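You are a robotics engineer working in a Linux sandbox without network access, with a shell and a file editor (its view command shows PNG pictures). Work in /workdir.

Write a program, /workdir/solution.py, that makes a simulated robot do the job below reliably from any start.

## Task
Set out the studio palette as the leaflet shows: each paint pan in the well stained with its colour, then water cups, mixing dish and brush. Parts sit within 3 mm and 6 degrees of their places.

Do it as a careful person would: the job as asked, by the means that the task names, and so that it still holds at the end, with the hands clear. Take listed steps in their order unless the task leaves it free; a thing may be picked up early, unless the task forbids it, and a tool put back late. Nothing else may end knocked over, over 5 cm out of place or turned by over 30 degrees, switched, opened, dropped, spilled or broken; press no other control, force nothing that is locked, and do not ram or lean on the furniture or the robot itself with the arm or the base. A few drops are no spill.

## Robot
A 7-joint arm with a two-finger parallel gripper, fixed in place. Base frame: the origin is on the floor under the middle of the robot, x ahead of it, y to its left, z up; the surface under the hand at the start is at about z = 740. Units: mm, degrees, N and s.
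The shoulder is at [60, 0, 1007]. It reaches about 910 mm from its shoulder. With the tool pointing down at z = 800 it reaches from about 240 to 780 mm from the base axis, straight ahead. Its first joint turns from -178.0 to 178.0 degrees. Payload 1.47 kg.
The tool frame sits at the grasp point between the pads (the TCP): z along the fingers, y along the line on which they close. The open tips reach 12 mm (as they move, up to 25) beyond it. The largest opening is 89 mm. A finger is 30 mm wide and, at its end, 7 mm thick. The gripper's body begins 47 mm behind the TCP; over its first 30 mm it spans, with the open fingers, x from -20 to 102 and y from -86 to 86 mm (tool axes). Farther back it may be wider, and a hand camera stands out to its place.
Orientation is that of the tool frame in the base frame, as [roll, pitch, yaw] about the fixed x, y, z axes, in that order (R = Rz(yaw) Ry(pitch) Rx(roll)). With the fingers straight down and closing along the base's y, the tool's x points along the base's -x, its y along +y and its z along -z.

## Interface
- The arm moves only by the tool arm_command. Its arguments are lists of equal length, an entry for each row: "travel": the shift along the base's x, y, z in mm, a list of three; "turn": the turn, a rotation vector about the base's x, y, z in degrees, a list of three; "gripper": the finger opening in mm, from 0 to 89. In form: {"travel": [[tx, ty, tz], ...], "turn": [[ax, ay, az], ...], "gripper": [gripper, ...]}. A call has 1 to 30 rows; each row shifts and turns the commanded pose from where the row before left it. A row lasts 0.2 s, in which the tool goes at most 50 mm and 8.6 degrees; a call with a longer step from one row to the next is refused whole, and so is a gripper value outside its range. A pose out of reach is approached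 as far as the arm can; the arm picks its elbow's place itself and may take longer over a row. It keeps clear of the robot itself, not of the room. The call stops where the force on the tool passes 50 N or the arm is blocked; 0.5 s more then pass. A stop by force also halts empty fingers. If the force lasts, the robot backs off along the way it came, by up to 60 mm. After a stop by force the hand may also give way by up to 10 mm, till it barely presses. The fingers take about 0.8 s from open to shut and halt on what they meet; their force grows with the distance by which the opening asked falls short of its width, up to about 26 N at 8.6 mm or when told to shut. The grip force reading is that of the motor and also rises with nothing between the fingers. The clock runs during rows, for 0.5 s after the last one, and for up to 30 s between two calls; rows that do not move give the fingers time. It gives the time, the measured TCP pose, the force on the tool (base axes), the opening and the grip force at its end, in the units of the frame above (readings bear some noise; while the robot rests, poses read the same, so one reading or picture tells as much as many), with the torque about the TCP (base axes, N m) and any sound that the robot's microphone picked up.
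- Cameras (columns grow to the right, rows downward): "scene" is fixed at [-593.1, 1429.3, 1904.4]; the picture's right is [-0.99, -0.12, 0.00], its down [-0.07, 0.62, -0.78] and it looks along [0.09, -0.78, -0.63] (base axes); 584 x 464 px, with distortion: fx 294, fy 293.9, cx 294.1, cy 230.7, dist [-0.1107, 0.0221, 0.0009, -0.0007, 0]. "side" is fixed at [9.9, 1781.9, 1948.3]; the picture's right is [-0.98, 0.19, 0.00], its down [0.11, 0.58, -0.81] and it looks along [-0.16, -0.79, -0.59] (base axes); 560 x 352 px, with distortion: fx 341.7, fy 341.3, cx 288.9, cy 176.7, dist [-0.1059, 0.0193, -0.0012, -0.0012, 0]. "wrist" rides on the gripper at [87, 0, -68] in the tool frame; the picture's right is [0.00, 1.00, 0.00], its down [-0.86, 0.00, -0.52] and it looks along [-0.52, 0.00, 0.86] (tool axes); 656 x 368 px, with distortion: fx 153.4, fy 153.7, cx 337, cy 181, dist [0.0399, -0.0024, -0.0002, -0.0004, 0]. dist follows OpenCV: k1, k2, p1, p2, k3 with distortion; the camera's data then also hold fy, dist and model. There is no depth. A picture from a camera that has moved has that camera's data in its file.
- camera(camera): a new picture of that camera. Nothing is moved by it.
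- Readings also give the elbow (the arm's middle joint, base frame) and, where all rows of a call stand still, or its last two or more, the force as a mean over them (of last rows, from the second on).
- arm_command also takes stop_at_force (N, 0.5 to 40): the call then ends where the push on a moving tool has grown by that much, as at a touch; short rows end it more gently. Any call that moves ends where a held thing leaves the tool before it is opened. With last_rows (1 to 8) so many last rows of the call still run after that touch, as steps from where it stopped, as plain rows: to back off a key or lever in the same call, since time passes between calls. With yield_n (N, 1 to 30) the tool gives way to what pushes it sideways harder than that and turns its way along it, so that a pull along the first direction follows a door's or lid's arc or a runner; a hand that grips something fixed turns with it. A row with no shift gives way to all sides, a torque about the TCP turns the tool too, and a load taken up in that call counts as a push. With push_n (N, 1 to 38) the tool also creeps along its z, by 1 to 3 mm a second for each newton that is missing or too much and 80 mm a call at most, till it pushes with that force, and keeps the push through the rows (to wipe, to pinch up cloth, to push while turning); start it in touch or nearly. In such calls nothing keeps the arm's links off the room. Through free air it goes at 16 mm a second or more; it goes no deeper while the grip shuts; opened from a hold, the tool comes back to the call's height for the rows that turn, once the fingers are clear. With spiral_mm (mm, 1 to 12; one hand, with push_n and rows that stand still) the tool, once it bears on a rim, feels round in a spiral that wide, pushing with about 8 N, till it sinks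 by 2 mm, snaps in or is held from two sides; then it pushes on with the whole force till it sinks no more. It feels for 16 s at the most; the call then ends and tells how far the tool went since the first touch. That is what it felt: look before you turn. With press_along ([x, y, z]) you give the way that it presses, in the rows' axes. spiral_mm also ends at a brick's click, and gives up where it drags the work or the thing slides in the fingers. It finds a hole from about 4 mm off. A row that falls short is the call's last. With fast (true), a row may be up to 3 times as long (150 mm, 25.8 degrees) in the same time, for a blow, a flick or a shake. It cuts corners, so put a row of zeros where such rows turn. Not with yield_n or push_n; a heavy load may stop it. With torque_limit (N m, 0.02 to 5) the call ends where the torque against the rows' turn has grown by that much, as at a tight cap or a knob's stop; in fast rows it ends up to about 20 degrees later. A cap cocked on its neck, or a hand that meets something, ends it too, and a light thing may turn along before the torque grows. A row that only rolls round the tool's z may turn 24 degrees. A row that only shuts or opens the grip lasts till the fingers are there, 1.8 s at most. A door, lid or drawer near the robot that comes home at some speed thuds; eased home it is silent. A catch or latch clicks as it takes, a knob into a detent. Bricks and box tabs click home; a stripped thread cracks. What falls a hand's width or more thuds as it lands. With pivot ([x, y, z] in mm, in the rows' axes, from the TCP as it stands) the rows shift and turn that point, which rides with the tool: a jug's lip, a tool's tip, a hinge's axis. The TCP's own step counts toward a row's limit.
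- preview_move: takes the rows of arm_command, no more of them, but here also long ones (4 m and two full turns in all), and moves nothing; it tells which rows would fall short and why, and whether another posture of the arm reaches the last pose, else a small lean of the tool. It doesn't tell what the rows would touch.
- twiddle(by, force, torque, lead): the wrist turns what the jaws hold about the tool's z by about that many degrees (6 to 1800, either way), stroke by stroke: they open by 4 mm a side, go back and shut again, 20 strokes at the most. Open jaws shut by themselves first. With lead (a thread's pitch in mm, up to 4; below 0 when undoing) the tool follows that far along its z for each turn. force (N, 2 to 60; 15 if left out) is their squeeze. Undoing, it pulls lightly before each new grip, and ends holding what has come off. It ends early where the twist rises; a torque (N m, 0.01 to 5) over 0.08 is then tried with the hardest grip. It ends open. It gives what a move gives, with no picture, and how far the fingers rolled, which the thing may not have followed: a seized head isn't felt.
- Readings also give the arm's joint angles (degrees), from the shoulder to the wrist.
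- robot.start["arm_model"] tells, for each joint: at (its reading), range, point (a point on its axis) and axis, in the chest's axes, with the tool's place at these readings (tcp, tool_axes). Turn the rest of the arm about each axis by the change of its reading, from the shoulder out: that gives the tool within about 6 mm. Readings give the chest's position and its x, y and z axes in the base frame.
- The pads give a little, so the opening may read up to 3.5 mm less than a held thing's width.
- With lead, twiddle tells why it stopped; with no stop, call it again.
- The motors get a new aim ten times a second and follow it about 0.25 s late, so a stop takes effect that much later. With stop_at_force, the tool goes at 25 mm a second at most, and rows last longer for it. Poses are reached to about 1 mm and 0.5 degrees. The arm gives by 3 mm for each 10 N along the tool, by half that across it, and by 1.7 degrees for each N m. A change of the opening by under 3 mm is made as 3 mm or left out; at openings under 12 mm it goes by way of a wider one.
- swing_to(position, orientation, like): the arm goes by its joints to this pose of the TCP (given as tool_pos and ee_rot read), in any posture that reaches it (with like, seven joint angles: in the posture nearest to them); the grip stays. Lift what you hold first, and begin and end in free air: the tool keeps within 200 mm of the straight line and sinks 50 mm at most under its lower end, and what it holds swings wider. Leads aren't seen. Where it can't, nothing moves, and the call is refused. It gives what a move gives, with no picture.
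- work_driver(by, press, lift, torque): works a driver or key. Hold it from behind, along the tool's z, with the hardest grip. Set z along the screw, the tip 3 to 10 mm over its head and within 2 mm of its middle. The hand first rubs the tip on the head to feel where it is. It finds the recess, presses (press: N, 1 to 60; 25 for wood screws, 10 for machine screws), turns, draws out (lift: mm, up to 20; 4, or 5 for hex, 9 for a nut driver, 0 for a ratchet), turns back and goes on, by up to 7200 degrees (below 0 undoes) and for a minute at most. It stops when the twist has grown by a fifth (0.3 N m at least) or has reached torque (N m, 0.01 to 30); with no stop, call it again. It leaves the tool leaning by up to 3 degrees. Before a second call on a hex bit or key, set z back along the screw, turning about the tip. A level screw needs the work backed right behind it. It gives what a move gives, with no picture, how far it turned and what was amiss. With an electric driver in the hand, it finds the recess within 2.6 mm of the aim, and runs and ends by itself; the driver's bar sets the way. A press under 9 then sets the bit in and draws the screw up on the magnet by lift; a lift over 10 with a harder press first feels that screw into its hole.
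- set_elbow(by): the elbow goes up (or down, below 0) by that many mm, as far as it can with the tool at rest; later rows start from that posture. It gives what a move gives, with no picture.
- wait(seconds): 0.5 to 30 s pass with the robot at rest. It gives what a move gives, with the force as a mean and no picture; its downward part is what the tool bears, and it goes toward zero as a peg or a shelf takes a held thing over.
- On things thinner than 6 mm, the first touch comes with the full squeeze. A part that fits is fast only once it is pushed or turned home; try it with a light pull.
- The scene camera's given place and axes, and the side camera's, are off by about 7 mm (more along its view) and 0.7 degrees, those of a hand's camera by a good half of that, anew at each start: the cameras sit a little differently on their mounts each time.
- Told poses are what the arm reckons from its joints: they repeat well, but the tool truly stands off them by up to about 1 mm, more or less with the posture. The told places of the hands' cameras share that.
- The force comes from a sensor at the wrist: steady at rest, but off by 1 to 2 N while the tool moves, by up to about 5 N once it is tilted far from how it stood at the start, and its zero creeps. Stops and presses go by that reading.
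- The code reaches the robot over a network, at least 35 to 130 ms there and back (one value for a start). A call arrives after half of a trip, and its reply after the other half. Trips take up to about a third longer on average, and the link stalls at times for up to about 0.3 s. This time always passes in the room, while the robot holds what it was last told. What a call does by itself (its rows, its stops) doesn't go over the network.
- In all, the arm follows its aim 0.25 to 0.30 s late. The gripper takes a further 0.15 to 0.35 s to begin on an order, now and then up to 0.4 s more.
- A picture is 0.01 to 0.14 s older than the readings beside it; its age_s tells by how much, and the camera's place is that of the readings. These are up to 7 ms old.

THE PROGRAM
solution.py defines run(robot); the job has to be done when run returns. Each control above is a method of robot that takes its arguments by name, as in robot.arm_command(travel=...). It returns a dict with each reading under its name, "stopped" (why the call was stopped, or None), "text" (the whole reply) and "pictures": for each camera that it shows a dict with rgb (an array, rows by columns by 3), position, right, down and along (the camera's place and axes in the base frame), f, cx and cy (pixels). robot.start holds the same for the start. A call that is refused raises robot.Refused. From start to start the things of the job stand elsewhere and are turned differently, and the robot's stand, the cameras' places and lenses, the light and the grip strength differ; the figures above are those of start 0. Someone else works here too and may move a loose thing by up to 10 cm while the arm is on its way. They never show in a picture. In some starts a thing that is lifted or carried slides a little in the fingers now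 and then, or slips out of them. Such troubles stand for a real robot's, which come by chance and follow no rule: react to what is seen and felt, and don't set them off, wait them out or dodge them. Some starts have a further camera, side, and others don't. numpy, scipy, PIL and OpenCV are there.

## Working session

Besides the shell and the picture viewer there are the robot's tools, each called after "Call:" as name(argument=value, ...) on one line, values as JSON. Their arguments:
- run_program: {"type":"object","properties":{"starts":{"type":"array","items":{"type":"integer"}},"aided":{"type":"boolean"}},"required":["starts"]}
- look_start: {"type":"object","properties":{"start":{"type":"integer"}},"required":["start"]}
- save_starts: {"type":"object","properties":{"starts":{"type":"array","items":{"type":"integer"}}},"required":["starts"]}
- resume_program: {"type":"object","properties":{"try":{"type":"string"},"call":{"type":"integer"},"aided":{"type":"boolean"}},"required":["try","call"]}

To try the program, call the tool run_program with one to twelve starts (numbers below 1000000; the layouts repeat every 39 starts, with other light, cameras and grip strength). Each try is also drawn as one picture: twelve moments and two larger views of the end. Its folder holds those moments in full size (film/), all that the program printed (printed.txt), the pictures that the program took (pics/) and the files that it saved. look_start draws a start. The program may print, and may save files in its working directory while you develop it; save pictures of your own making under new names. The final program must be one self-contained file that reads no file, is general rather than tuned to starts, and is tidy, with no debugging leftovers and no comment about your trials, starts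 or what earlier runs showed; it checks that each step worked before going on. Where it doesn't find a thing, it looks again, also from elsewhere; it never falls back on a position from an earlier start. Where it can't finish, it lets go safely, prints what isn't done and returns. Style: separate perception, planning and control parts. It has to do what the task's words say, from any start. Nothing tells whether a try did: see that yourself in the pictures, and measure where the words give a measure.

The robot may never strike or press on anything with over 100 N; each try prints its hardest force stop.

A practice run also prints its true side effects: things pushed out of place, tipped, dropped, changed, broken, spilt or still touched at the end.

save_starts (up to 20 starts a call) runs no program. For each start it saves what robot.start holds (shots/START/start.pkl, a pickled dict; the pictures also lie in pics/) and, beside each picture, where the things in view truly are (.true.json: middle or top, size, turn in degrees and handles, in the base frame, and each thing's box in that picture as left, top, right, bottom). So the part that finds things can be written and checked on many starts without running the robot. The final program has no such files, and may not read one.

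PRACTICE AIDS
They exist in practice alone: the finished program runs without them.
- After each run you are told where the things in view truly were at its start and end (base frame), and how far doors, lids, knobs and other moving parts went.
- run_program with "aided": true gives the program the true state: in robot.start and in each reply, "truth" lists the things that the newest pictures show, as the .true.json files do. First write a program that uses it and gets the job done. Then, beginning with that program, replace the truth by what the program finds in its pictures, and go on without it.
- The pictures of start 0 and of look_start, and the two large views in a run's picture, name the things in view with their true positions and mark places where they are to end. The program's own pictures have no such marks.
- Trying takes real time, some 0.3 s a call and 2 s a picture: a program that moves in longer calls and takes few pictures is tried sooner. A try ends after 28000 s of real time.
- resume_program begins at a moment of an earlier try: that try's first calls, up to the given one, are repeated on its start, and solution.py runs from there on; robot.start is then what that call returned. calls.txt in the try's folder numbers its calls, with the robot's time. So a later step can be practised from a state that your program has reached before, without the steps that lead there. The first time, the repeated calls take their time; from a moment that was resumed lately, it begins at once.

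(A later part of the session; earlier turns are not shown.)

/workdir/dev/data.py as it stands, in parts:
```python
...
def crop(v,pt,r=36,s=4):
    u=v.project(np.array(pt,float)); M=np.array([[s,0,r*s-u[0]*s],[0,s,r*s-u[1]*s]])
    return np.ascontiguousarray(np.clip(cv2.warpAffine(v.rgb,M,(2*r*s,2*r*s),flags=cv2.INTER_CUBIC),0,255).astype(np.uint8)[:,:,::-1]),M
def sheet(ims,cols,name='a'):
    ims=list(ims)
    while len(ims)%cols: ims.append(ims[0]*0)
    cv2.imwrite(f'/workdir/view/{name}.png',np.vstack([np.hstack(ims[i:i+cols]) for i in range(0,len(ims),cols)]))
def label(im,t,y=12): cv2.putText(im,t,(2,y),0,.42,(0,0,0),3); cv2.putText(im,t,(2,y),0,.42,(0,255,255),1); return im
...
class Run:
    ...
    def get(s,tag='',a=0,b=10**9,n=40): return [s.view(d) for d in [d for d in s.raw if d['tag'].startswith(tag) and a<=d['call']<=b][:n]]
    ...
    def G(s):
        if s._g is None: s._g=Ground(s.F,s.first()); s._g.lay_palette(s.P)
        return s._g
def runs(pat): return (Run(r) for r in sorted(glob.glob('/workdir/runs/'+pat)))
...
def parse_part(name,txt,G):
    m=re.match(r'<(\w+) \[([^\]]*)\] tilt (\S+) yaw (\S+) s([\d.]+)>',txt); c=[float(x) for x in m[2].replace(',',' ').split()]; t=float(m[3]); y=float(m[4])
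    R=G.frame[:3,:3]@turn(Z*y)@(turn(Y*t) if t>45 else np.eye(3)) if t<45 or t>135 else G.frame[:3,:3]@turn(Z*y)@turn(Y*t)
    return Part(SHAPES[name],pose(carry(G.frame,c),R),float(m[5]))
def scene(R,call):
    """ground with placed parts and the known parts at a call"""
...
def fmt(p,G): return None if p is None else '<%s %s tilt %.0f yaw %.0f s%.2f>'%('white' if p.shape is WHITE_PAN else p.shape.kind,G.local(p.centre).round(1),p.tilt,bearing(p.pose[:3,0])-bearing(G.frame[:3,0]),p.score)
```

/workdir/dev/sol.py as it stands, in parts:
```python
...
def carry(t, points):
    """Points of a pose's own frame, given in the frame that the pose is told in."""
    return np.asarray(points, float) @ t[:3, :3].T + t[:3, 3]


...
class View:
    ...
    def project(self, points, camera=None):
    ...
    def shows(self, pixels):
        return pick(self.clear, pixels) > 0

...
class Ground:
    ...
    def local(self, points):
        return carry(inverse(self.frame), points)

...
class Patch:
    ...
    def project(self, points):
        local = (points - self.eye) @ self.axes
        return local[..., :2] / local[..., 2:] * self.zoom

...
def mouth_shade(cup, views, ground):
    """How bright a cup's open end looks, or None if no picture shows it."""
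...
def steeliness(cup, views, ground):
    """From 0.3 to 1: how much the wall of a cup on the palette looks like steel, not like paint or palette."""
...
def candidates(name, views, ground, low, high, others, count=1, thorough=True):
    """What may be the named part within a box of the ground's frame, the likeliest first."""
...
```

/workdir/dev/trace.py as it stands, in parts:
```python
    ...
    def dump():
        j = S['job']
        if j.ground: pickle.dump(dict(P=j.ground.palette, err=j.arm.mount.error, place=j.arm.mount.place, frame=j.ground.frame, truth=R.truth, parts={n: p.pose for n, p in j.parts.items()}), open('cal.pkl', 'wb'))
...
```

```bash
cd /workdir && cat dev/data.py dev/t44.py dev/lg.sh; ls runs | tail -20
```

```text
from sol import *
import sol, pickle, glob, time
np.set_printoptions(suppress=True,linewidth=200)
def shots(run,mount=None):
    if mount is None:
        d=pickle.load(open(run+'/shots.pkl','rb')); mount=Mount(d,reading_pose(d)); c=cal(run); mount.error=c['err']; mount.place=c.get('place',mount.place)
    out=[]
    with open(run+'/shots.pkl','rb') as f:
        while True:
            try: d=pickle.load(f)
            except EOFError: break
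            d['rgb']=cv2.imdecode(d['rgb'],1)
            v=View(d,reading_pose(d),d['width'],mount); v.tag=d['tag']; v.truth=d['truth']; v.call=d['call']; out.append(v)
    return out
def cal(run): return pickle.load(open(run+'/cal.pkl','rb'))
def crop(v,pt,r=36,s=4):
    u=v.project(np.array(pt,float)); M=np.array([[s,0,r*s-u[0]*s],[0,s,r*s-u[1]*s]])
    return np.ascontiguousarray(np.clip(cv2.warpAffine(v.rgb,M,(2*r*s,2*r*s),flags=cv2.INTER_CUBIC),0,255).astype(np.uint8)[:,:,::-1]),M
def sheet(ims,cols,name='a'):
    ims=list(ims)
    while len(ims)%cols: ims.append(ims[0]*0)
    cv2.imwrite(f'/workdir/view/{name}.png',np.vstack([np.hstack(ims[i:i+cols]) for i in range(0,len(ims),cols)]))
def label(im,t,y=12): cv2.putText(im,t,(2,y),0,.42,(0,0,0),3); cv2.putText(im,t,(2,y),0,.42,(0,255,255),1); return im
def ray(v,u):
    K=np.array([[v.focal[0],0,v.middle[0]],[0,v.focal[1],v.middle[1]],[0,0,1]])
    x=cv2.undistortPointsIter(np.array([[u]],float),K,np.array(v.distortion,float),None,None,(3,50,1e-6))[0,0]
    return unit(v.camera[:3,:3]@np.r_[x,1])
def uncrop(M,p): return (np.array(p,float)-M[:,2])/M[0,0]
def onz(v,u,z): d=ray(v,u); return v.eye+d*(z-v.eye[2])/d[2]
def tri(obs):
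    A=np.zeros((3,3));b=np.zeros(3)
    for v,u in obs: d=ray(v,u); Q=np.eye(3)-np.outer(d,d); A+=Q; b+=Q@v.eye
    return np.linalg.solve(A,b)

def draw(im,M,v,part,col=None):
    S=part.shape; w=S.weights_from(carry(inverse(part.pose),v.eye),part.pose[2,:3]); i=np.nonzero(w)[0]
    for k,u in zip(i,v.project(carry(part.pose,S.points[i]))):
        p=M@np.r_[u,1]; cv2.circle(im,(int(p[0]*4),int(p[1]*4)),4,col or [(0,0,255),(0,255,0),(255,255,0)][S.looks[k]],-1,8,2)
    return im
def sname(s): return 'white' if s is WHITE_PAN else s.kind
def nms(parts):
    out=[]
    for p in parts:
        if not any(p.overlaps(o) for o in out): out.append(p)
    return out
def truth_pose(v,name):
    for t in v.truth or []:
        if t['name'].startswith(name): return t
class Run:
    def __init__(s,name):
        s.dir=name if '/' in name else '/workdir/runs/'+name; s.name=s.dir.split('/')[-1]; s.cal=cal(s.dir); s.raw=[]
        with open(s.dir+'/shots.pkl','rb') as f:
            while True:
                try: s.raw.append(pickle.load(f))
                except EOFError: break
        s.mount=Mount(s.raw[0],reading_pose(s.raw[0])); s.mount.error=s.cal['err']; s.mount.place=s.cal.get('place',s.mount.place); s.P=s.cal['P']; s.F=s.cal.get('frame',s.P); s._g=None
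    def view(s,d):
        d=dict(d); d['rgb']=cv2.imdecode(d['rgb'],1); v=View(d,reading_pose(d),d['width'],s.mount); v.tag=d['tag']; v.truth=d['truth']; v.call=d['call']; return v
    def get(s,tag='',a=0,b=10**9,n=40): return [s.view(d) for d in [d for d in s.raw if d['tag'].startswith(tag) and a<=d['call']<=b][:n]]
    def first(s): return [s.view(d) for d in s.raw[:30] if d['tag'] in('find_palette:','survey:')][:23]
    @property
    def G(s):
        if s._g is None: s._g=Ground(s.F,s.first()); s._g.lay_palette(s.P)
        return s._g
def runs(pat): return (Run(r) for r in sorted(glob.glob('/workdir/runs/'+pat)))
import re
def parse_part(name,txt,G):
    m=re.match(r'<(\w+) \[([^\]]*)\] tilt (\S+) yaw (\S+) s([\d.]+)>',txt); c=[float(x) for x in m[2].replace(',',' ').split()]; t=float(m[3]); y=float(m[4])
    R=G.frame[:3,:3]@turn(Z*y)@(turn(Y*t) if t>45 else np.eye(3)) if t<45 or t>135 else G.frame[:3,:3]@turn(Z*y)@turn(Y*t)
    return Part(SHAPES[name],pose(carry(G.frame,c),R),float(m[5]))
def scene(R,call):
    """ground with placed parts and the known parts at a call"""
    G=R.G; placed=set(); parts={}; n=0; cur=None; pal=R.F
    for l in open(R.dir+'/log.txt'):
        m=re.match(r'  #(\d+)',l)
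        if m: n=int(m[1])
        if n>call: break
        if l.startswith('< survey') or '< survey' in l[:14]: parts={}
        m=re.match(r'=   ([a-z ]+) (<.*>)',l)
        if m: parts[m[1]]=parse_part(m[1],m[2],G)
        m=re.match(r'> set_out \[([a-z ]+)\]',l)
        if m: cur=m[1]; placed.discard(cur)
        if l.startswith('<< bring_home True'): placed.add(cur)
        m=re.match(r'<+ lay_palette None \[([^\]]*)\]',l)
        if m: pal=nudged(R.F,np.array([float(x) for x in m[1].split()]))
    G.lay_palette(pal,placed); parts.update({k:at_home(k,pal) for k in placed})
    return G,parts,placed
def fmt(p,G): return None if p is None else '<%s %s tilt %.0f yaw %.0f s%.2f>'%('white' if p.shape is WHITE_PAN else p.shape.kind,G.local(p.centre).round(1),p.tilt,bearing(p.pose[:3,0])-bearing(G.frame[:3,0]),p.score)
from data import *
import sol_019 as old, sys, collections
st=pickle.load(open(glob.glob('/workdir/shots/*/start.pkl')[0],'rb')); K=Kinematics(st); KO=old.Kinematics(st)
rng=np.random.default_rng(1); stat=collections.Counter(); t0=time.time()
for name in sys.argv[1:]:
    R=Run(name); G=R.G; room=Room(G)
    for i in range(12):
        n,rest=[('red',0),('red',1),('red',3),('red',4),('first cup',1),('red',-1)][i%6]
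        while True:
            c=carry(G.frame,(*rng.uniform(*G.surroundings()),0))
            if not G.is_on_palette(c,30) and 240<np.linalg.norm(c[:2])<820 and G.height(c,G.tall)<745: break
        rot=turn(Z*rng.uniform(0,360))@(SHAPES[n].rests[rest][0] if rest>=0 else turn(ring(1,0,8)[0][rng.integers(8)]*28))
        c[2]=G.rest_heights(SHAPES[n],rot[None],c[None])[0,0]; p=Part(SHAPES[n],pose(c,rot)); p=Part(p.shape,levelled(p))
        a=next(Planner(K,room).plans(n,p),None); b=next(old.Planner(KO,room).plans(n,old.Part(old.SHAPES[n],p.pose)),None)
        def f(pl):
            if pl is None: return None
            return '%.1f %s j6 %.0f/%s lean %.0f spin %.0f'%(pl.cost,'H' if pl.home is not None else 'S',KO.posture(p.pose@pl.grip)[5],KO.posture(pl.release)[4:6].round(),angle_between(pl.release[:3,2],-Z),K.spin(pl.release))
        if f(a)!=f(b) or a is None: print(n[:3],rest,'r%.0f'%np.linalg.norm(c[:2]),'old',f(b),'| new',f(a))
print(time.time()-t0)
#!/bin/bash
# lg.sh run from to : compact log between two call numbers
python3 - "$@" <<'P'
import sys,re
r,a,b=sys.argv[1],int(sys.argv[2]),int(sys.argv[3]); n=0
for l in open('/workdir/runs/'+r+'/log.txt'):
    m=re.match(r'  #(\d+)',l)
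    if m: n=int(m[1])
    if a<=n<=b:
        l=re.sub(r' q \[[^\]]*\]','',l) if len(sys.argv)<5 else l
        l=re.sub(r' \d+s arm_c','',l); l=re.sub(r'stopped in row (\d+): the force on the tool changed.*',r'STOP\1',l); l=l.replace("{'stop_at_force': ",'sf').replace(', ',' ').replace('mean force','mF')
        print(l.rstrip()[:190])
P
018_start26
018_start30
018_start31
018_start33
019_start36
019_start38
019_start40
019_start50
019_start54
019_start56
019_start58
019_start71
020_start41
020_start42
020_start43
020_start45
020_start48
020_start55
020_start76
020_start97
```

```bash
cd /workdir/dev && grep EVENTS ../runs/020_start97/log.txt | cut -c1-1500; grep -n "^> set_out\|survey" ../runs/020_start97/log.txt | head -40
```

```text
EVENTS survey missing ['second cup'] #137; survey missing ['second cup'] #255; take:blue the fingers met something #314; take:blue the fingers met something #326; take:blue the fingers met something #338; take:blue the fingers met something #350; take:blue the fingers met something #362; take:blue the fingers met something #374; take:blue the fingers met something #386; put_home:blue the arm was stopped on its way #403; staged green #499; put_home:green the arm was stopped on its way #516; short 2.6 green #544; put_home:beige the arm was stopped on its way #587; put_home:brown the arm was stopped on its way #666; put_home:yellow the arm was stopped on its way #726; put_home:pink the arm was stopped on its way #852; staged pink #892; staged first cup #975; put_home:first cup the arm was stopped on its way #992; survey missing [] #1205; staged first cup #1254; set_down:second cup the arm was stopped on its way #1302; put_home:mixing dish the arm was stopped on its way #1371; put_home:brush the arm was stopped on its way #1444; bring_home:brush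 there is no way to grip it #1468; bring_home:brush there is no way to grip it #1474; bring_home:brush there is no way to grip it #1480; bring_home:brush there is no way to grip it #1492; bring_home:brush there is no way to grip it #1498; bring_home:brush there is no way to grip it #1504; bring_home:brush there is no way to grip it #1510; bring_home:brush there is no way to grip it #1516; bring_home:brush there is no way to grip it #1522; 
24:> survey [[V V V V V V V V]] #27 44s
26:  #30 shot 8 survey:
28:  #33 shot 9 survey:
30:  #36 shot 10 survey:
32:  #39 shot 11 survey:
34:  #42 shot 12 survey:
36:  #45 shot 13 survey:
39:  #48 shot 14 survey:
41:  #51 shot 15 survey:
43:  #54 shot 16 survey:
45:  #57 shot 17 survey:
47:  #60 shot 18 survey:
50:  #63 shot 19 survey:
53:  #66 shot 20 survey:
55:  #69 shot 21 survey:
57:  #72 shot 22 survey:
135:< survey None 
153:> survey [] #137 496s
155:  #140 shot 44 survey:
157:  #143 shot 45 survey:
160:  #146 shot 46 survey:
162:  #149 shot 47 survey:
165:  #152 shot 48 survey:
167:  #155 shot 49 survey:
169:  #158 shot 50 survey:
171:  #161 shot 51 survey:
174:  #164 shot 52 survey:
176:  #167 shot 53 survey:
178:  #170 shot 54 survey:
180:  #173 shot 55 survey:
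183:  #176 shot 56 survey:
185:  #179 shot 57 survey:
188:  #182 shot 58 survey:
273:< survey None 
291:> set_out [grey] #255 790s
336:> set_out [black] #280 834s
382:> set_out [blue] #302 866s
650:> set_out [teal] #443 1090s
713:> set_out [green] #480 1158s
833:> set_out [white] #548 1257s
```

```bash
cd /workdir/dev && for r in 42 43 45; do grep EVENTS ../runs/020_start$r/log.txt | cut -c1-1500; echo; done
```

```text
EVENTS put_home:grey the arm was stopped on its way #107; staged grey #147; staged grey #169; put_home:teal the arm was stopped on its way #254; put_home:purple the arm was stopped on its way #380; staged orange #499; staged orange #526; put_home:orange the arm was stopped on its way #543; put_home:first cup the arm was stopped on its way #656; survey missing [] #864; survey missing ['second cup'] #1150; survey missing ['second cup'] #1269; bring_home:second cup it was not found #1269; survey missing ['second cup'] #1416; survey missing ['second cup'] #1543; bring_home:second cup it was not found #1543; put_home:mixing dish the arm was stopped on its way #1560; put_home:brush the arm was stopped on its way #1632

EVENTS put_home:grey the arm was stopped on its way #104; staged black #172; set_down:black the arm was stopped on its way #192; staged black #226; staged black #248; set_down:orange the arm was stopped on its way #488; jiggled -0.4 #603; staged second cup #630; set_down:second cup the arm was stopped on its way #658; staged second cup #702; put_home:mixing dish the arm was stopped on its way #759; put_home:mixing dish the part is not in the fingers #778; put_home:brush the arm was stopped on its way #815; bring_home:brush there is no way to grip it #845; bring_home:brush there is no way to grip it #851; bring_home:brush there is no way to grip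 it #857; bring_home:brush there is no way to grip it #863; bring_home:brush there is no way to grip it #869; bring_home:brush there is no way to grip it #875; bring_home:brush there is no way to grip it #881; bring_home:brush there is no way to grip it #887; bring_home:brush there is no way to grip it #893; bring_home:brush there is no way to grip it #911; bring_home:brush there is no way to grip it #917; bring_home:brush there is no way to grip it #923; bring_home:brush there is no way to grip it #929; bring_home:brush there is no way to grip it #935; bring_home:brush there is no way to grip it #941; bring_home:brush there is no way to grip it #947; bring_home:brush there is no way to grip it #953; bring_home:brush there is no way to grip it #959; bring_home:brush there is no way to grip it #965

EVENTS staged black #143; put_home:black the arm was stopped on its way #160; put_home:teal the arm was stopped on its way #240; staged teal #277; staged white #340; set_down:purple the arm was stopped on its way #401; staged brown #463; put_home:yellow the arm was stopped on its way #502; staged pink #627; staged second cup #705; put_home:second cup the arm was stopped on its way #722; set_down:second cup something lies on that spot #725; set_down:second cup something lies on that spot #728; set_down:second cup something lies on that spot #731; survey missing [] #932; survey missing ['second cup'] #1204; bring_home:second cup it was not found #1204; survey missing ['second cup'] #1342; survey missing [] #1396; bring_home:second cup it was not found #1532; put_home:mixing dish the arm was stopped on its way #1549; put_home:brush the arm was stopped on its way #1621
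```

```bash
cd /workdir/dev && ./lg.sh 020_start97 60 450 | grep -v "^  #\|off \|palette_nearby\|lay_palette\|shot" | cut -c1-170 | head -150
```

```text
<< candidates [<dish [-264.8 54.0 2.0] tilt 0 yaw 184 s0.54>]
<< candidates [<brush [1.0 142.7 1.6] tilt 90 yaw 270 s0.55>]
<< candidates [<cup [227.8 214.3 -5.0] tilt 90 yaw 179 s0.30> <cup [340.6 214.0 -5.0] tilt 90 yaw -2 s0.27> <cup [-129.6 199.2 -2.7] tilt 66 yaw 66 s0.27> <cup [-43.4 111
>> look_closely [first cup <cup [227.8 214.3 -5.0] tilt 90 yaw 179 s0.30>] #72 393s
<<< confirmed <cup [227.3 213.2 -5.0] tilt 90 yaw 180 s0.35> best <cup [227.3 213.2 -5.0] tilt 90 yaw 180 s0.35>
<< look_closely [<cup [227.3 213.2 -5.0] tilt 90 yaw 180 s0.35> [V V V]]
>> look_closely [second cup <cup [340.6 214.0 -5.0] tilt 90 yaw -2 s0.27>] #83 426s
<<< confirmed None best <cup [340.6 213.6 -5.0] tilt 90 yaw 0 s0.28>
<<< candidates [<cup [340.9 213.8 -5.0] tilt 90 yaw 181 s0.28>]
<<< confirmed None best <cup [341.0 213.2 -5.0] tilt 90 yaw 181 s0.30>
<< look_closely [None [V V V V V V]]
>> look_closely [second cup <cup [-129.6 199.2 -2.7] tilt 66 yaw 66 s0.27>] #101 452s
<<< confirmed None best <cup [-129.8 197.5 -0.5] tilt 112 yaw 245 s0.11>
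<<< candidates []
<< look_closely [None [V V V]]
>> look_closely [second cup <cup [-43.4 111.6 10.2] tilt 145 yaw -88 s0.20>] #110 465s
<<< confirmed None best <cup [-44.4 114.7 13.6] tilt 29 yaw 92 s0.07>
<<< candidates []
<< look_closely [None [V V V]]
>> look_closely [second cup <cup [379.2 -3.8 8.8] tilt 116 yaw 2 s0.27>] #119 476s
<<< confirmed None best <cup [378.9 -6.0 10.1] tilt 116 yaw 2 s0.21>
<<< candidates []
<< look_closely [None [V V V]]
>> look_closely [second cup <cup [2.5 -139.5 21.3] tilt 121 yaw 268 s0.19>] #128 485s
<<< confirmed None best <cup [2.8 -135.8 23.4] tilt 130 yaw 268 s0.12>
<<< candidates []
<< look_closely [None [V V V]]
< survey None
=   mixing dish <dish [-264.8 54.0 2.0] tilt 0 yaw 184 s0.54>
=   brush <brush [1.0 142.7 1.6] tilt 90 yaw 270 s0.55>
=   grey <pan [384.4 -115.3 -8.6] tilt 25 yaw 258 s0.45>
=   black <pan [-144.3 163.8 -5.0] tilt 0 yaw 155 s0.50>
=   blue <pan [248.0 54.4 -5.0] tilt 0 yaw 178 s0.51>
=   teal <pan [296.1 -60.1 -5.0] tilt 0 yaw 91 s0.44>
=   green <pan [385.9 -7.0 -16.0] tilt 0 yaw 188 s0.51>
=   white <pan [201.0 -121.8 -5.0] tilt 0 yaw 94 s0.52>
=   beige <pan [-309.2 -70.0 -5.0] tilt 0 yaw 206 s0.39>
=   purple <pan [-243.1 142.5 -5.0] tilt 0 yaw 98 s0.50>
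=   brown <pan [-263.2 -140.0 -5.0] tilt 0 yaw 153 s0.51>
=   yellow <pan [-379.9 -7.9 -8.0] tilt 26 yaw 90 s0.55>
=   gold <pan [317.1 44.3 -5.0] tilt 0 yaw 201 s0.49>
=   orange <pan [260.2 -157.0 -5.0] tilt 0 yaw 99 s0.45>
=   red <pan [198.4 -175.9 -5.0] tilt 0 yaw 106 s0.42>
=   pink <pan [-379.7 -130.5 -9.2] tilt 25 yaw 152 s0.49>
=   first cup <cup [227.3 213.2 -5.0] tilt 90 yaw 180 s0.35>
> survey [] #137 496s
<< candidates [<dish [-264.1 53.8 2.0] tilt 0 yaw 184 s0.58>]
<< candidates [<brush [1.3 143.1 2.4] tilt 90 yaw -90 s0.53>]
<< candidates [<cup [227.6 214.0 -5.0] tilt 90 yaw 179 s0.29> <cup [341.2 214.4 -5.0] tilt 90 yaw -1 s0.27> <cup [-357.5 46.8 6.0] tilt 90 yaw -86 s0.26> <cup [415.2 148.
>> look_closely [first cup <cup [227.3 213.2 -5.0] tilt 90 yaw 180 s0.35>] #182 667s
<<< confirmed <cup [228.0 213.3 -5.0] tilt 90 yaw 182 s0.28> best <cup [228.0 213.3 -5.0] tilt 90 yaw 182 s0.28>
<< look_closely [<cup [228.0 213.3 -5.0] tilt 90 yaw 182 s0.28> [V V V]]
>> look_closely [second cup <cup [341.2 214.4 -5.0] tilt 90 yaw -1 s0.27>] #192 706s
<<< confirmed None best <cup [341.0 213.2 -5.0] tilt 90 yaw 1 s0.28>
<<< candidates [<cup [340.9 213.2 -5.1] tilt 90 yaw 1 s0.29>]
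<<< confirmed None best <cup [341.0 213.2 -5.0] tilt 90 yaw 1 s0.30>
<< look_closely [None [V V V V V V]]
>> look_closely [second cup <cup [-357.5 46.8 6.0] tilt 90 yaw -86 s0.26>] #210 732s
<<< confirmed None best <cup [-358.9 41.3 6.0] tilt 90 yaw 94 s0.03>
<<< candidates []
<< look_closely [None [V V V]]
>> look_closely [second cup <cup [415.2 148.9 -0.5] tilt 32 yaw 91 s0.25>] #219 744s
<<< confirmed None best <cup [417.9 148.3 -4.6] tilt 29 yaw 92 s0.10>
<<< candidates []
<< look_closely [None [V V V]]
>> look_closely [second cup <cup [-357.2 -77.9 6.0] tilt 90 yaw 91 s0.20>] #228 756s
<<< confirmed None best <cup [-357.0 -80.8 6.0] tilt 90 yaw 270 s0.03>
<<< candidates []
<< look_closely [None [V V V]]
>> look_closely [second cup <cup [-104.1 98.7 21.8] tilt 103 yaw -81 s0.18>] #237 769s
<<< confirmed None best <cup [-105.4 100.0 18.8] tilt 107 yaw -83 s0.13>
<<< candidates [<cup [-89.0 84.8 19.0] tilt 90 yaw 1 s0.16>]
<<< confirmed None best <cup [-88.8 86.4 18.9] tilt 90 yaw 3 s0.09>
<< look_closely [None [V V V V V V]]
< survey None
=   mixing dish <dish [-264.1 53.8 2.0] tilt 0 yaw 184 s0.58>
=   brush <brush [1.3 143.1 2.4] tilt 90 yaw -90 s0.53>
=   grey <pan [385.8 -115.6 -9.3] tilt 22 yaw 260 s0.39>
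=   black <pan [-143.8 163.5 -5.0] tilt 0 yaw 155 s0.52>
=   blue <pan [248.2 54.5 -5.0] tilt 0 yaw 178 s0.53>
=   teal <pan [297.1 -59.4 -5.0] tilt 0 yaw 91 s0.50>
=   green <pan [385.5 -7.1 -14.6] tilt 1 yaw 188 s0.58>
=   white <pan [201.5 -121.3 -5.0] tilt 0 yaw 94 s0.59>
=   beige <pan [-308.7 -69.8 -5.0] tilt 0 yaw 206 s0.42>
=   purple <pan [-242.9 142.2 -5.0] tilt 0 yaw 99 s0.52>
=   brown <pan [-262.7 -140.1 -5.0] tilt 0 yaw 153 s0.54>
=   yellow <pan [-379.5 -8.6 -7.6] tilt 27 yaw 89 s0.53>
=   gold <pan [316.3 44.2 -5.0] tilt 0 yaw 201 s0.47>
=   orange <pan [260.2 -155.7 -5.0] tilt 0 yaw 100 s0.54>
=   red <pan [196.9 -174.5 -5.0] tilt 0 yaw 106 s0.48>
=   pink <pan [-379.3 -130.0 -8.8] tilt 25 yaw 152 s0.55>
=   first cup <cup [228.0 213.3 -5.0] tilt 90 yaw 182 s0.28>
> set_out [grey] #255 790s
>> bring_home [grey] #255 790s
<<< clear_the_way False
>>> seek [grey <pan [385.8 -115.6 -9.3] tilt 22 yaw 260 s0.39>] #255 790s
>>>> look_closely [grey <pan [385.8 -115.6 -9.3] tilt 22 yaw 260 s0.39>] #255 790s
<<<<< confirmed <pan [385.0 -114.7 -8.6] tilt 23 yaw 258 s0.52> best <pan [385.0 -114.7 -8.6] tilt 23 yaw 258 s0.52>
<<<< look_closely [<pan [385.0 -114.7 -8.6] tilt 23 yaw 258 s0.52> [V V V]]
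<<< seek [<pan [385.0 -114.7 -8.6] tilt 23 yaw 258 s0.52> [V V V]]
<<< is_home False
>>> pick [grey <pan [385.0 -114.7 -8.6] tilt 23 yaw 258 s0.52> [V V V]] #264 801s
>>>> take [<pan [385.0 -114.8 -8.6] tilt 23 yaw 259 s0.56> [0.0 0.0 25.6] 38.00] #267 808s
<<<< take None [-0.7 0.0 25.4]
<<< pick <plan 1.7 w38+9 tz[0.0 0.0 -1.0] home>
>>> put_home [grey <plan 1.7 w38+9 tz[0.0 0.0 -1.0] home>] #271 815s
<<<< look V held [0.1 0.  0. ] p-0.0 | firm 0.43 slid 0.43 [-0.2 -0.   0.4] p-1.5
<<<< lower 1.64
<<< put_home None
<<<< sits_right True grey [<pan [92.5 71.6 1.0] tilt 0 yaw -0 s0.39>] [0.7 0.  0.4]
<<< is_home True
<< bring_home True
< set_out None
> set_out [black] #280 834s
>> bring_home [black] #280 834s
<<< clear_the_way False
>>> seek [black <pan [-143.8 163.5 -5.0] tilt 0 yaw 155 s0.52>] #280 834s
>>>> look_closely [black <pan [-143.8 163.5 -5.0] tilt 0 yaw 155 s0.52>] #280 834s
<<<<< confirmed <pan [-144.0 162.9 -5.0] tilt 0 yaw 155 s0.48> best <pan [-144.0 162.9 -5.0] tilt 0 yaw 155 s0.48>
<<<< look_closely [<pan [-144.0 162.9 -5.0] tilt 0 yaw 155 s0.48> [V V]]
<<< seek [<pan [-144.0 162.9 -5.0] tilt 0 yaw 155 s0.48> [V V]]
<<< is_home False
>>> pick [black <pan [-144.0 162.9 -5.0] tilt 0 yaw 155 s0.48> [V V]] #286 843s
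>>>> take [<pan [-143.2 163.4 -5.0] tilt 0 yaw 155 s0.55> [0.0 0.0 25.6] 38.00] #289 848s
<<<< take None [0.4 0.0 26.0]
<<< pick <plan 0.9 w38+9 tz[0.0 0.0 -1.0] home>
>>> put_home [black <plan 0.9 w38+9 tz[0.0 0.0 -1.0] home>] #293 854s
<<<< look V held [-0.1  0.  -0. ] p-0.0 | firm 0.54 slid 0.53 [-0.2 -0.  -0.1] p-0.8
<<<< lower -0.24
<<< put_home None
<<<< sits_right True black [<pan [46.2 72.3 1.0] tilt 0 yaw -1 s0.39>] [0.3 0.  0.6]
<<< is_home True
<< bring_home True
< set_out None
> set_out [blue] #302 866s
>> bring_home [blue] #302 866s
<<< clear_the_way False
>>> seek [blue <pan [248.2 54.5 -5.0] tilt 0 yaw 178 s0.53>] #302 866s
>>>> look_closely [blue <pan [248.2 54.5 -5.0] tilt 0 yaw 178 s0.53>] #302 866s
<<<<< confirmed <pan [247.0 54.5 -5.0] tilt 0 yaw 177 s0.46> best <pan [247.0 54.5 -5.0] tilt 0 yaw 177 s0.46>
<<<< look_closely [<pan [247.0 54.5 -5.0] tilt 0 yaw 177 s0.46> [V V]]
<<< seek [<pan [247.0 54.5 -5.0] tilt 0 yaw 177 s0.46> [V V]]
<<< is_home False
>>> pick [blue <pan [247.0 54.5 -5.0] tilt 0 yaw 177 s0.46> [V V]] #308 875s
>>>> take [<pan [246.8 54.9 -5.0] tilt 0 yaw 177 s0.51> [0.0 0.0 25.6] 38.00] #311 878s
!!!! take TROUBLE the fingers met something
!!! pick TROUBLE the fingers met something
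!! bring_home TROUBLE the fingers met something
>> free_the_hand [blue] #314 882s
<< free_the_hand None
```

```bash
cd /workdir/dev && export OMP_NUM_THREADS=1 && cat > t46.py <<'E'
from data import *
ims=[]
for name,a,b,loc in (('020_start97',72,101,(341,213,-5)),('020_start45',1396,1440,(234,-79,6)),('020_start42',1150,1269,(130,85,20))):
    R=Run(name); G=R.G; c=carry(G.frame,loc)
    vs=R.get('',a,b,60); vs=sorted(vs,key=lambda v:np.linalg.norm(v.eye-c)+500*(not v.shows(v.project(c[None]))[0]))[:6]
    for v in vs:
        im,M=crop(v,c,36,3); ims.append(label(im,'%s #%d'%(name[-2:],v.call)))
sheet(ims,6)
E
python3 t46.py
```

```text
(no output)
```

View /workdir/view/a.png

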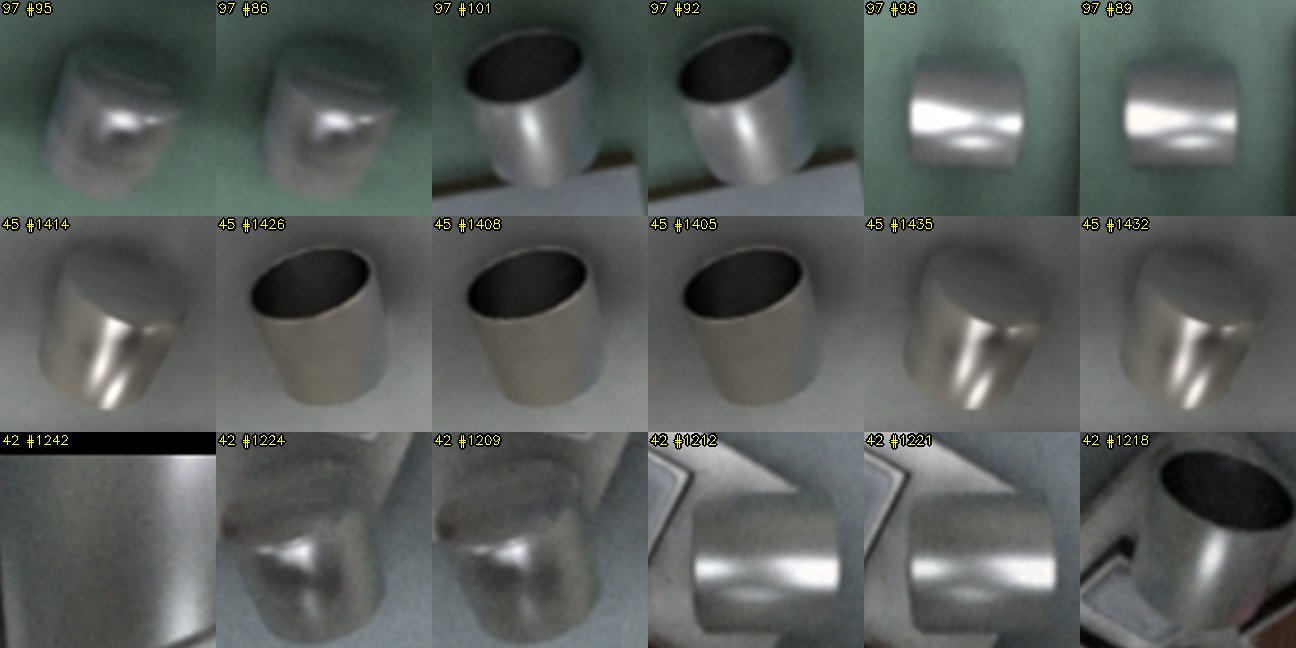

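```bash
cd /workdir/dev && export OMP_NUM_THREADS=1 && cat > t47.py <<'E'
from data import *
import sys
out=[]
for R in runs(sys.argv[1]):
    L=open(R.dir+'/log.txt').read().split('\n'); seen=[]
    for i,l in enumerate(L):
        m=re.match(r'>+ look_closely \[(\w+ cup) (<.*>)\] #(\d+)',l)
        if not m: continue
        a=int(m[3]); n=a; res=None
        for l2 in L[i+1:]:
            k=re.match(r'  #(\d+)',l2)
            if k: n=int(k[1])
            k=re.match(r'<+ confirmed (None|<.*?>) best (<.*>)',l2)
            if k: res=k; b=n
            if re.match(r'[<!]+ look_closely',l2): break
        if not res: continue
        G,parts,placed=scene(R,a); p=parse_part(m[1],res[2],G)
        if p.score<0.15 or not 55<p.tilt<125: continue
        if sum(np.linalg.norm(p.centre-s)<8 for s in seen)>=2: continue
        seen.append(p.centre)
        vs=R.get('',a+1,b)[::-1]
        spot=G.local(p.centre)[:2]
        c=candidates(m[1],vs,G,spot-10,spot+10,[],1)
        if not c: continue
        c=c[0]
        out.append((R.name,a,b,c.pose,c.score,res[1]!='None'))
        print(R.name,a,'ok' if res[1]!='None' else '--',res[2][5:],'|',fmt(c,G)[5:],'shade',np.round(mouth_shade(c,vs,G) or -1),'steel %.2f'%steeliness(c,vs,G),flush=True)
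pickle.dump(out,open('/tmp/lying_%s.pkl'%sys.argv[2],'wb'))
E
(timeout 560 python3 t47.py '01[789]*' a > /tmp/a.txt 2>&1 &) ; timeout 560 python3 t47.py '020*' b > /tmp/b.txt 2>&1; sleep 5; cat /tmp/a.txt /tmp/b.txt | sed 's/_start/_/'
```

```text
017_29 81 ok [411.3, 146.3, -5.0] tilt 90 yaw -84 s0.42> | [411.3 146.4  -5. ] tilt 90 yaw -84 s0.43> shade -1 steel 1.00
017_29 485 ok [411.4, 146.4, -5.0] tilt 90 yaw -84 s0.44> | [411.4 146.4  -5. ] tilt 90 yaw -84 s0.45> shade -1 steel 1.00
017_29 507 -- [244.3, -90.0, 6.0] tilt 90 yaw 95 s0.31> | [244.3 -90.1   6. ] tilt 90 yaw -85 s0.31> shade 27.0 steel 1.00
017_29 534 ok [243.9, -90.1, 6.0] tilt 90 yaw 94 s0.29> | [243.9 -90.1   6. ] tilt 90 yaw 94 s0.29> shade 28.0 steel 1.00
017_35 555 -- [109.6, -1.0, 28.6] tilt 97 yaw -39 s0.16> | [112.9 -17.7  28. ] tilt 90 yaw 96 s0.16> shade 83.0 steel 0.30
018_24 72 ok [414.0, 120.4, -5.0] tilt 90 yaw 89 s0.36> | [414.  120.7  -5. ] tilt 90 yaw 88 s0.36> shade 11.0 steel 1.00
018_24 87 ok [413.6, 120.3, -5.0] tilt 90 yaw 89 s0.41> | [413.6 120.4  -5. ] tilt 90 yaw 89 s0.42> shade 13.0 steel 1.00
019_40 96 -- [427.1, 166.5, 8.8] tilt 82 yaw -33 s0.24> | [426.4 170.7 -18. ] tilt 88 yaw -117 s0.31> shade -1 steel 1.00
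019_40 123 -- [-31.2, 111.2, 19.0] tilt 90 yaw -0 s0.16> | [-32.4 115.3  18.8] tilt 105 yaw 82 s0.20> shade -1 steel 1.00
019_50 506 -- [314.4, 149.7, 5.9] tilt 90 yaw 94 s0.18> | [313.9 151.3   4. ] tilt 0 yaw 45 s0.22> shade 126.0 steel 1.00
019_50 530 -- [314.3, 149.3, 6.0] tilt 90 yaw 90 s0.18> | [314.1 151.4   4. ] tilt 0 yaw 45 s0.24> shade 124.0 steel 1.00
019_50 545 -- [328.5, 171.0, 11.0] tilt 89 yaw 171 s0.27> | [330.7 179.4   6. ] tilt 90 yaw 149 s0.19> shade -1 steel 1.00
019_50 563 -- [427.9, 123.4, -13.3] tilt 88 yaw 40 s0.22> | [428.5 126.   -5. ] tilt 90 yaw 93 s0.22> shade -1 steel 1.00
019_58 72 ok [229.4, 212.9, -5.2] tilt 90 yaw 1 s0.30> | [228.5 213.5  -5. ] tilt 90 yaw 179 s0.30> shade 20.0 steel 1.00
019_58 82 ok [340.9, 212.6, -5.0] tilt 90 yaw 178 s0.35> | [341.  212.6  -5. ] tilt 90 yaw 178 s0.34> shade 23.0 steel 1.00
019_58 148 ok [228.3, 213.5, -5.1] tilt 90 yaw -2 s0.29> | [228.3 213.5  -5. ] tilt 90 yaw 178 s0.30> shade 22.0 steel 1.00
019_58 158 ok [341.3, 212.4, -5.0] tilt 90 yaw -2 s0.31> | [341.9 212.3  -5. ] tilt 90 yaw -1 s0.32> shade 22.0 steel 1.00
019_58 663 -- [247.6, 58.3, 6.0] tilt 90 yaw 3 s0.27> | [247.5  58.3   6. ] tilt 90 yaw 183 s0.27> shade 27.0 steel 1.00
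019_58 690 ok [247.6, 58.7, 6.0] tilt 90 yaw 182 s0.25> | [247.5  58.8   6. ] tilt 90 yaw 2 s0.26> shade 26.0 steel 1.00
020_41 624 -- [46.4, 74.9, 28.0] tilt 90 yaw -84 s0.17> | [47.1 83.7 29.3] tilt 100 yaw 177 s0.19> shade 40.0 steel 0.53
020_41 642 -- [-50.0, 123.1, 12.0] tilt 111 yaw -101 s0.16> | [-48.5 128.    7.9] tilt 71 yaw -109 s0.19> shade 73.0 steel 1.00
020_41 660 -- [1.9, 125.4, 8.9] tilt 68 yaw -87 s0.26> | [ -2.1 126.5   9.9] tilt 64 yaw -87 s0.26> shade 66.0 steel 1.00
020_41 687 -- [40.3, 81.9, 27.0] tilt 99 yaw -81 s0.17> | [36.  67.3 32.5] tilt 72 yaw -96 s0.17> shade 54.0 steel 0.30
020_41 705 -- [174.7, 55.4, 11.4] tilt 74 yaw 165 s0.17> | [188.8  62.7   6. ] tilt 90 yaw 85 s0.29> shade 19.0 steel 1.00
020_41 714 -- [0.2, 83.6, 28.6] tilt 101 yaw -100 s0.16> | [-1.2 83.9 30.9] tilt 100 yaw -107 s0.13> shade 45.0 steel 0.37
020_41 783 ok [191.6, 58.3, 6.0] tilt 90 yaw -94 s0.35> | [189.   62.5   6. ] tilt 90 yaw -93 s0.35> shade 28.0 steel 1.00
020_41 815 ok [191.2, 58.6, 6.0] tilt 90 yaw -94 s0.30> | [188.6  62.7   5.9] tilt 90 yaw -94 s0.30> shade 29.0 steel 1.00
020_41 838 -- [65.7, -25.8, 16.2] tilt 99 yaw 95 s0.19> | [ 60.8 -14.4  19.4] tilt 66 yaw -96 s0.18> shade 89.0 steel 1.00
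020_41 862 ok [64.0, -32.1, 13.5] tilt 96 yaw 19 s0.34> | [ 62.6 -29.3  13.5] tilt 96 yaw 21 s0.34> shade 30.0 steel 0.98
020_41 886 ok [62.3, -32.0, 12.1] tilt 90 yaw -89 s0.26> | [ 60.9 -29.3  12. ] tilt 90 yaw 91 s0.26> shade 30.0 steel 1.00
020_41 908 -- [230.5, 16.9, 6.0] tilt 90 yaw -107 s0.25> | [228.4  21.6   6. ] tilt 90 yaw 73 s0.25> shade 29.0 steel 1.00
020_41 935 -- [230.2, 17.2, 6.0] tilt 90 yaw -107 s0.26> | [228.2  21.8   6. ] tilt 90 yaw 73 s0.26> shade 28.0 steel 1.00
020_41 953 -- [137.8, -12.5, 30.2] tilt 104 yaw -12 s0.17> | [129.5  -9.4  25.1] tilt 97 yaw 176 s0.19> shade 97.0 steel 0.30
020_41 1016 -- [129.1, 26.0, 33.1] tilt 99 yaw 185 s0.16> | [125.4   8.   28. ] tilt 90 yaw 133 s0.16> shade -1 steel 0.30
020_41 1151 -- [125.8, 29.5, 33.2] tilt 97 yaw 185 s0.17> | [115.6  16.8  28.4] tilt 74 yaw 139 s0.25> shade 75.0 steel 0.35
020_42 674 -- [-25.6, 118.8, 11.6] tilt 111 yaw 87 s0.21> | [-14.8 132.   13. ] tilt 106 yaw 86 s0.22> shade -1 steel 1.00
020_42 692 -- [35.0, 85.9, 34.7] tilt 85 yaw -90 s0.16> | [52.1 81.  28. ] tilt 90 yaw -134 s0.17> shade 45.0 steel 0.40
020_42 710 -- [133.7, 80.5, 19.0] tilt 90 yaw 117 s0.28> | [133.7  80.5  19. ] tilt 90 yaw 117 s0.28> shade 26.0 steel 0.30
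020_42 737 -- [133.6, 80.8, 19.0] tilt 90 yaw 117 s0.28> | [133.6  80.8  19. ] tilt 90 yaw 117 s0.28> shade 25.0 steel 0.30
020_42 916 -- [30.6, 125.0, 12.0] tilt 112 yaw 93 s0.20> | [ 36.1 120.3   8.9] tilt 40 yaw 35 s0.22> shade 78.0 steel 1.00
020_42 943 -- [67.6, 120.0, 10.0] tilt 108 yaw 89 s0.18> | [ 64.7 130.8  11.4] tilt 108 yaw -99 s0.23> shade -1 steel 1.00
020_42 970 -- [50.0, 81.7, 31.2] tilt 81 yaw 39 s0.24> | [44.3 81.  29.6] tilt 87 yaw 125 s0.25> shade 42.0 steel 0.30
020_42 1006 -- [3.4, 82.2, 32.0] tilt 90 yaw 86 s0.25> | [-6.8 81.3 27.2] tilt 65 yaw -1 s0.20> shade 120.0 steel 0.30
020_42 1069 -- [-6.1, 124.3, 12.0] tilt 63 yaw -88 s0.24> | [ -8.  120.2   9.5] tilt 42 yaw 35 s0.19> shade 77.0 steel 1.00
020_42 1123 -- [-87.0, 83.4, 32.2] tilt 99 yaw 66 s0.17> | [-85.8  75.3  30.3] tilt 106 yaw 188 s0.19> shade -1 steel 0.30
020_42 1242 -- [-12.4, 124.8, 11.2] tilt 67 yaw -84 s0.25> | [-14.9 134.8  12.4] tilt 103 yaw -80 s0.22> shade -1 steel 1.00
020_42 1326 -- [-64.5, 68.4, 31.9] tilt 103 yaw 222 s0.15> | [-54.   76.3  27.9] tilt 90 yaw 128 s0.19> shade 134.0 steel 0.86
020_42 1344 -- [-15.2, 84.2, 28.2] tilt 104 yaw 21 s0.23> | [-16.7  79.4  26.6] tilt 103 yaw 20 s0.19> shade -1 steel 0.30
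020_42 1488 -- [-376.0, 48.0, 13.6] tilt 109 yaw 203 s0.20> | [-379.2   52.3    9.9] tilt 110 yaw 196 s0.20> shade -1 steel 1.00
020_42 1516 -- [-5.5, 80.4, 30.3] tilt 89 yaw -100 s0.23> | [-8.5 73.8 30. ] tilt 112 yaw -1 s0.24> shade -1 steel 0.30
020_43 78 ok [179.6, 213.3, -5.0] tilt 90 yaw -4 s0.37> | [179.6 213.3  -5. ] tilt 90 yaw -4 s0.37> shade -1 steel 1.00
020_43 607 ok [179.9, 213.2, -5.0] tilt 90 yaw -4 s0.39> | [179.7 213.1  -5. ] tilt 90 yaw 176 s0.40> shade -1 steel 1.00
020_43 630 ok [230.7, 59.5, 6.0] tilt 90 yaw -13 s0.32> | [230.7  59.5   6. ] tilt 90 yaw 167 s0.32> shade 25.0 steel 1.00
020_43 679 ok [262.6, 55.5, 6.0] tilt 90 yaw 156 s0.31> | [262.7  55.6   6. ] tilt 90 yaw -25 s0.32> shade 27.0 steel 1.00
020_45 81 ok [411.8, 100.4, -5.1] tilt 90 yaw -93 s0.37> | [411.8 100.1  -5.1] tilt 90 yaw 88 s0.37> shade 15.0 steel 1.00
020_45 683 ok [411.6, 100.6, -5.1] tilt 90 yaw -92 s0.34> | [411.5 100.6  -5. ] tilt 90 yaw -92 s0.34> shade 15.0 steel 1.00
020_45 735 -- [234.4, -79.1, 6.0] tilt 90 yaw -107 s0.27> | [234.3 -79.3   6. ] tilt 90 yaw -107 s0.28> shade 23.0 steel 1.00
020_45 759 -- [234.4, -79.6, 6.0] tilt 90 yaw -107 s0.31> | [234.3 -79.8   6. ] tilt 90 yaw 73 s0.31> shade 23.0 steel 1.00
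020_45 777 -- [97.0, -70.6, 24.8] tilt 112 yaw -15 s0.28> | [ 87.3 -69.7  28. ] tilt 90 yaw 97 s0.18> shade 72.0 steel 0.30
020_45 795 -- [131.2, -19.1, 28.7] tilt 97 yaw 206 s0.20> | [118.   -7.1  24.9] tilt 71 yaw 220 s0.18> shade 66.0 steel 0.30
020_45 840 -- [96.7, -68.5, 26.4] tilt 109 yaw 1 s0.26> | [104.8 -67.3  28. ] tilt 90 yaw 92 s0.14> shade 113.0 steel 0.30
020_45 858 -- [130.5, 19.6, 30.5] tilt 89 yaw -4 s0.21> | [122.2  18.2  30.1] tilt 62 yaw -88 s0.20> shade 91.0 steel 0.30
020_45 977 -- [121.5, 19.7, 28.0] tilt 90 yaw 3 s0.21> | [123.9  27.8  31.3] tilt 99 yaw -100 s0.20> shade 40.0 steel 0.30
020_45 1031 -- [120.1, 26.3, 30.3] tilt 99 yaw -90 s0.22> | [120.5  29.5  28. ] tilt 90 yaw -15 s0.19> shade 41.0 steel 0.30
020_45 1297 -- [-52.6, 128.9, 17.5] tilt 96 yaw 91 s0.15> | [-34.8 119.1  10.5] tilt 45 yaw 34 s0.21> shade 76.0 steel 1.00
020_45 1333 -- [-251.3, 234.7, -5.0] tilt 90 yaw 196 s0.18> | [-253.1  234.5   -5. ] tilt 90 yaw 197 s0.18> shade -1 steel 1.00
020_45 1441 -- [115.7, 13.1, 27.1] tilt 73 yaw 122 s0.18> | [127.5  16.   23.4] tilt 81 yaw 71 s0.22> shade 54.0 steel 0.43
020_45 1495 -- [131.4, 15.3, 30.8] tilt 83 yaw -93 s0.20> | [130.9  15.4  31.6] tilt 69 yaw 174 s0.28> shade -1 steel 0.30
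020_45 1514 -- [131.4, -25.1, 35.7] tilt 78 yaw 9 s0.20> | [119.2  -9.7  29.4] tilt 102 yaw 41 s0.15> shade -1 steel 0.30
020_48 79 ok [406.9, 111.9, -5.0] tilt 90 yaw 87 s0.41> | [407.  111.9  -5. ] tilt 90 yaw 88 s0.40> shade 21.0 steel 1.00
020_48 725 ok [407.3, 112.1, -5.0] tilt 90 yaw 86 s0.35> | [407.4 112.   -5. ] tilt 90 yaw 86 s0.35> shade 20.0 steel 1.00
020_55 78 ok [204.9, 212.6, -5.0] tilt 90 yaw -1 s0.37> | [205.6 213.   -5. ] tilt 90 yaw -1 s0.37> shade 12.0 steel 1.00
020_55 513 -- [1.5, 124.5, 10.3] tilt 66 yaw -108 s0.24> | [  2.5 124.4  10.1] tilt 66 yaw -93 s0.25> shade 74.0 steel 1.00
020_55 586 -- [7.0, 73.0, 26.3] tilt 114 yaw 188 s0.29> | [-13.6  82.1  30.4] tilt 56 yaw 171 s0.20> shade 104.0 steel 0.40
020_55 650 ok [205.3, 213.2, -5.0] tilt 90 yaw -2 s0.37> | [205.3 213.2  -5. ] tilt 90 yaw -2 s0.37> shade -1 steel 1.00
020_55 688 ok [230.9, -57.4, 6.0] tilt 90 yaw 125 s0.37> | [230.9 -57.4   6. ] tilt 90 yaw -55 s0.38> shade 31.0 steel 1.00
020_76 705 ok [193.6, 7.0, 6.0] tilt 90 yaw 91 s0.31> | [193.4   6.9   6. ] tilt 90 yaw 91 s0.31> shade 30.0 steel 1.00
020_97 72 ok [227.3, 213.2, -5.0] tilt 90 yaw 180 s0.35> | [226.7 214.2  -5. ] tilt 90 yaw 181 s0.36> shade 25.0 steel 1.00
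020_97 83 -- [341.0, 213.2, -5.0] tilt 90 yaw 181 s0.30> | [339.9 214.3  -5.1] tilt 90 yaw 0 s0.30> shade 24.0 steel 1.00
020_97 119 -- [378.9, -6.0, 10.1] tilt 116 yaw 2 s0.21> | [390.5  -3.4  -5. ] tilt 98 yaw 265 s0.31> shade -1 steel 1.00
020_97 182 ok [228.0, 213.3, -5.0] tilt 90 yaw 182 s0.28> | [227.4 214.3  -5. ] tilt 90 yaw 2 s0.28> shade 23.0 steel 1.00
020_97 192 -- [341.0, 213.2, -5.0] tilt 90 yaw 1 s0.30> | [340.3 214.2  -5. ] tilt 90 yaw 181 s0.30> shade 24.0 steel 1.00
020_97 995 -- [114.8, 40.1, 30.8] tilt 99 yaw 4 s0.19> | [127.6  24.2  23.3] tilt 98 yaw -84 s0.23> shade -1 steel 0.43
020_97 1019 -- [210.7, 21.7, 6.0] tilt 90 yaw 131 s0.29> | [210.2  22.8   6. ] tilt 90 yaw -49 s0.29> shade 25.0 steel 1.00
020_97 1048 -- [42.2, 120.2, 9.2] tilt 113 yaw 95 s0.23> | [ 53.  130.3  13.1] tilt 111 yaw 99 s0.15> shade -1 steel 1.00
020_97 1076 -- [210.1, 21.6, 6.0] tilt 90 yaw -48 s0.28> | [209.5  22.5   6. ] tilt 90 yaw -48 s0.28> shade 26.0 steel 1.00
020_97 1094 -- [28.1, 126.6, 8.7] tilt 67 yaw 257 s0.20> | [ 43.9 126.7   9.3] tilt 72 yaw 241 s0.21> shade 64.0 steel 1.00
020_97 1114 -- [34.7, 81.3, 27.8] tilt 104 yaw 7 s0.24> | [41.3 83.3 32.5] tilt 86 yaw 155 s0.30> shade 54.0 steel 0.30
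```

```bash
cd /workdir/runs && for r in 017* 019* 020*; do echo -n "$r: "; grep -h "confirmed .*best <cup" $r/log.txt | sed -E 's/.*confirmed (None|<).*best <cup \[([^]]*)\] tilt ([0-9]+) yaw \S+ s([0-9.]+)>/\1 \3 \4 \2/' | awk '$2<50 && $3>0.15 {printf "%s%s/%s ", ($1=="None"?"x":""), $2, $3}'; echo; done | sed 's/_start/_/' | cut -c1-220
```

```text
017_27: 0/0.47 0/0.51 0/0.46 1/0.47 0/0.51 0/0.39 0/0.51 0/0.44 
017_28: 0/0.50 0/0.47 0/0.56 0/0.50 0/0.47 
017_29: 0/0.54 0/0.53 6/0.41 4/0.42 
017_30: 0/0.53 0/0.53 0/0.55 0/0.47 
017_31: 0/0.57 0/0.55 0/0.56 0/0.54 
017_33: 0/0.57 0/0.56 0/0.53 0/0.53 
017_34: 0/0.62 0/0.57 0/0.60 0/0.57 
017_35: 0/0.57 0/0.47 0/0.54 4/0.37 0/0.47 x44/0.22 x39/0.22 0/0.48 4/0.40 
019_36: 0/0.55 0/0.59 0/0.57 0/0.55 
019_38: 0/0.47 0/0.48 0/0.45 0/0.47 
019_40: 0/0.51 0/0.57 0/0.50 0/0.55 0/0.49 
019_50: 0/0.25 0/0.44 x0/0.25 x0/0.26 x0/0.25 0/0.44 0/0.28 0/0.42 x0/0.24 0/0.25 
019_54: 0/0.58 0/0.54 0/0.53 0/0.49 
019_56: 0/0.46 0/0.51 0/0.49 0/0.44 
019_58: 0/0.47 0/0.45 
019_71: 0/0.55 0/0.35 0/0.54 0/0.51 
020_41: 0/0.50 0/0.52 0/0.48 0/0.50 0/0.52 
020_42: 0/0.58 30/0.44 0/0.55 30/0.44 28/0.40 x45/0.17 
020_43: 0/0.52 0/0.52 x0/0.48 0/0.49 
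020_45: 0/0.48 0/0.52 0/0.49 x47/0.16 
020_48: 0/0.58 0/0.49 0/0.49 14/0.43 
020_55: 0/0.52 0/0.51 x43/0.16 0/0.42 0/0.45 0/0.41 15/0.44 
020_76: 0/0.58 26/0.58 0/0.56 0/0.46 26/0.58 26/0.58 0/0.54 
020_97: 0/0.47 x0/0.33 0/0.37 0/0.42 
```

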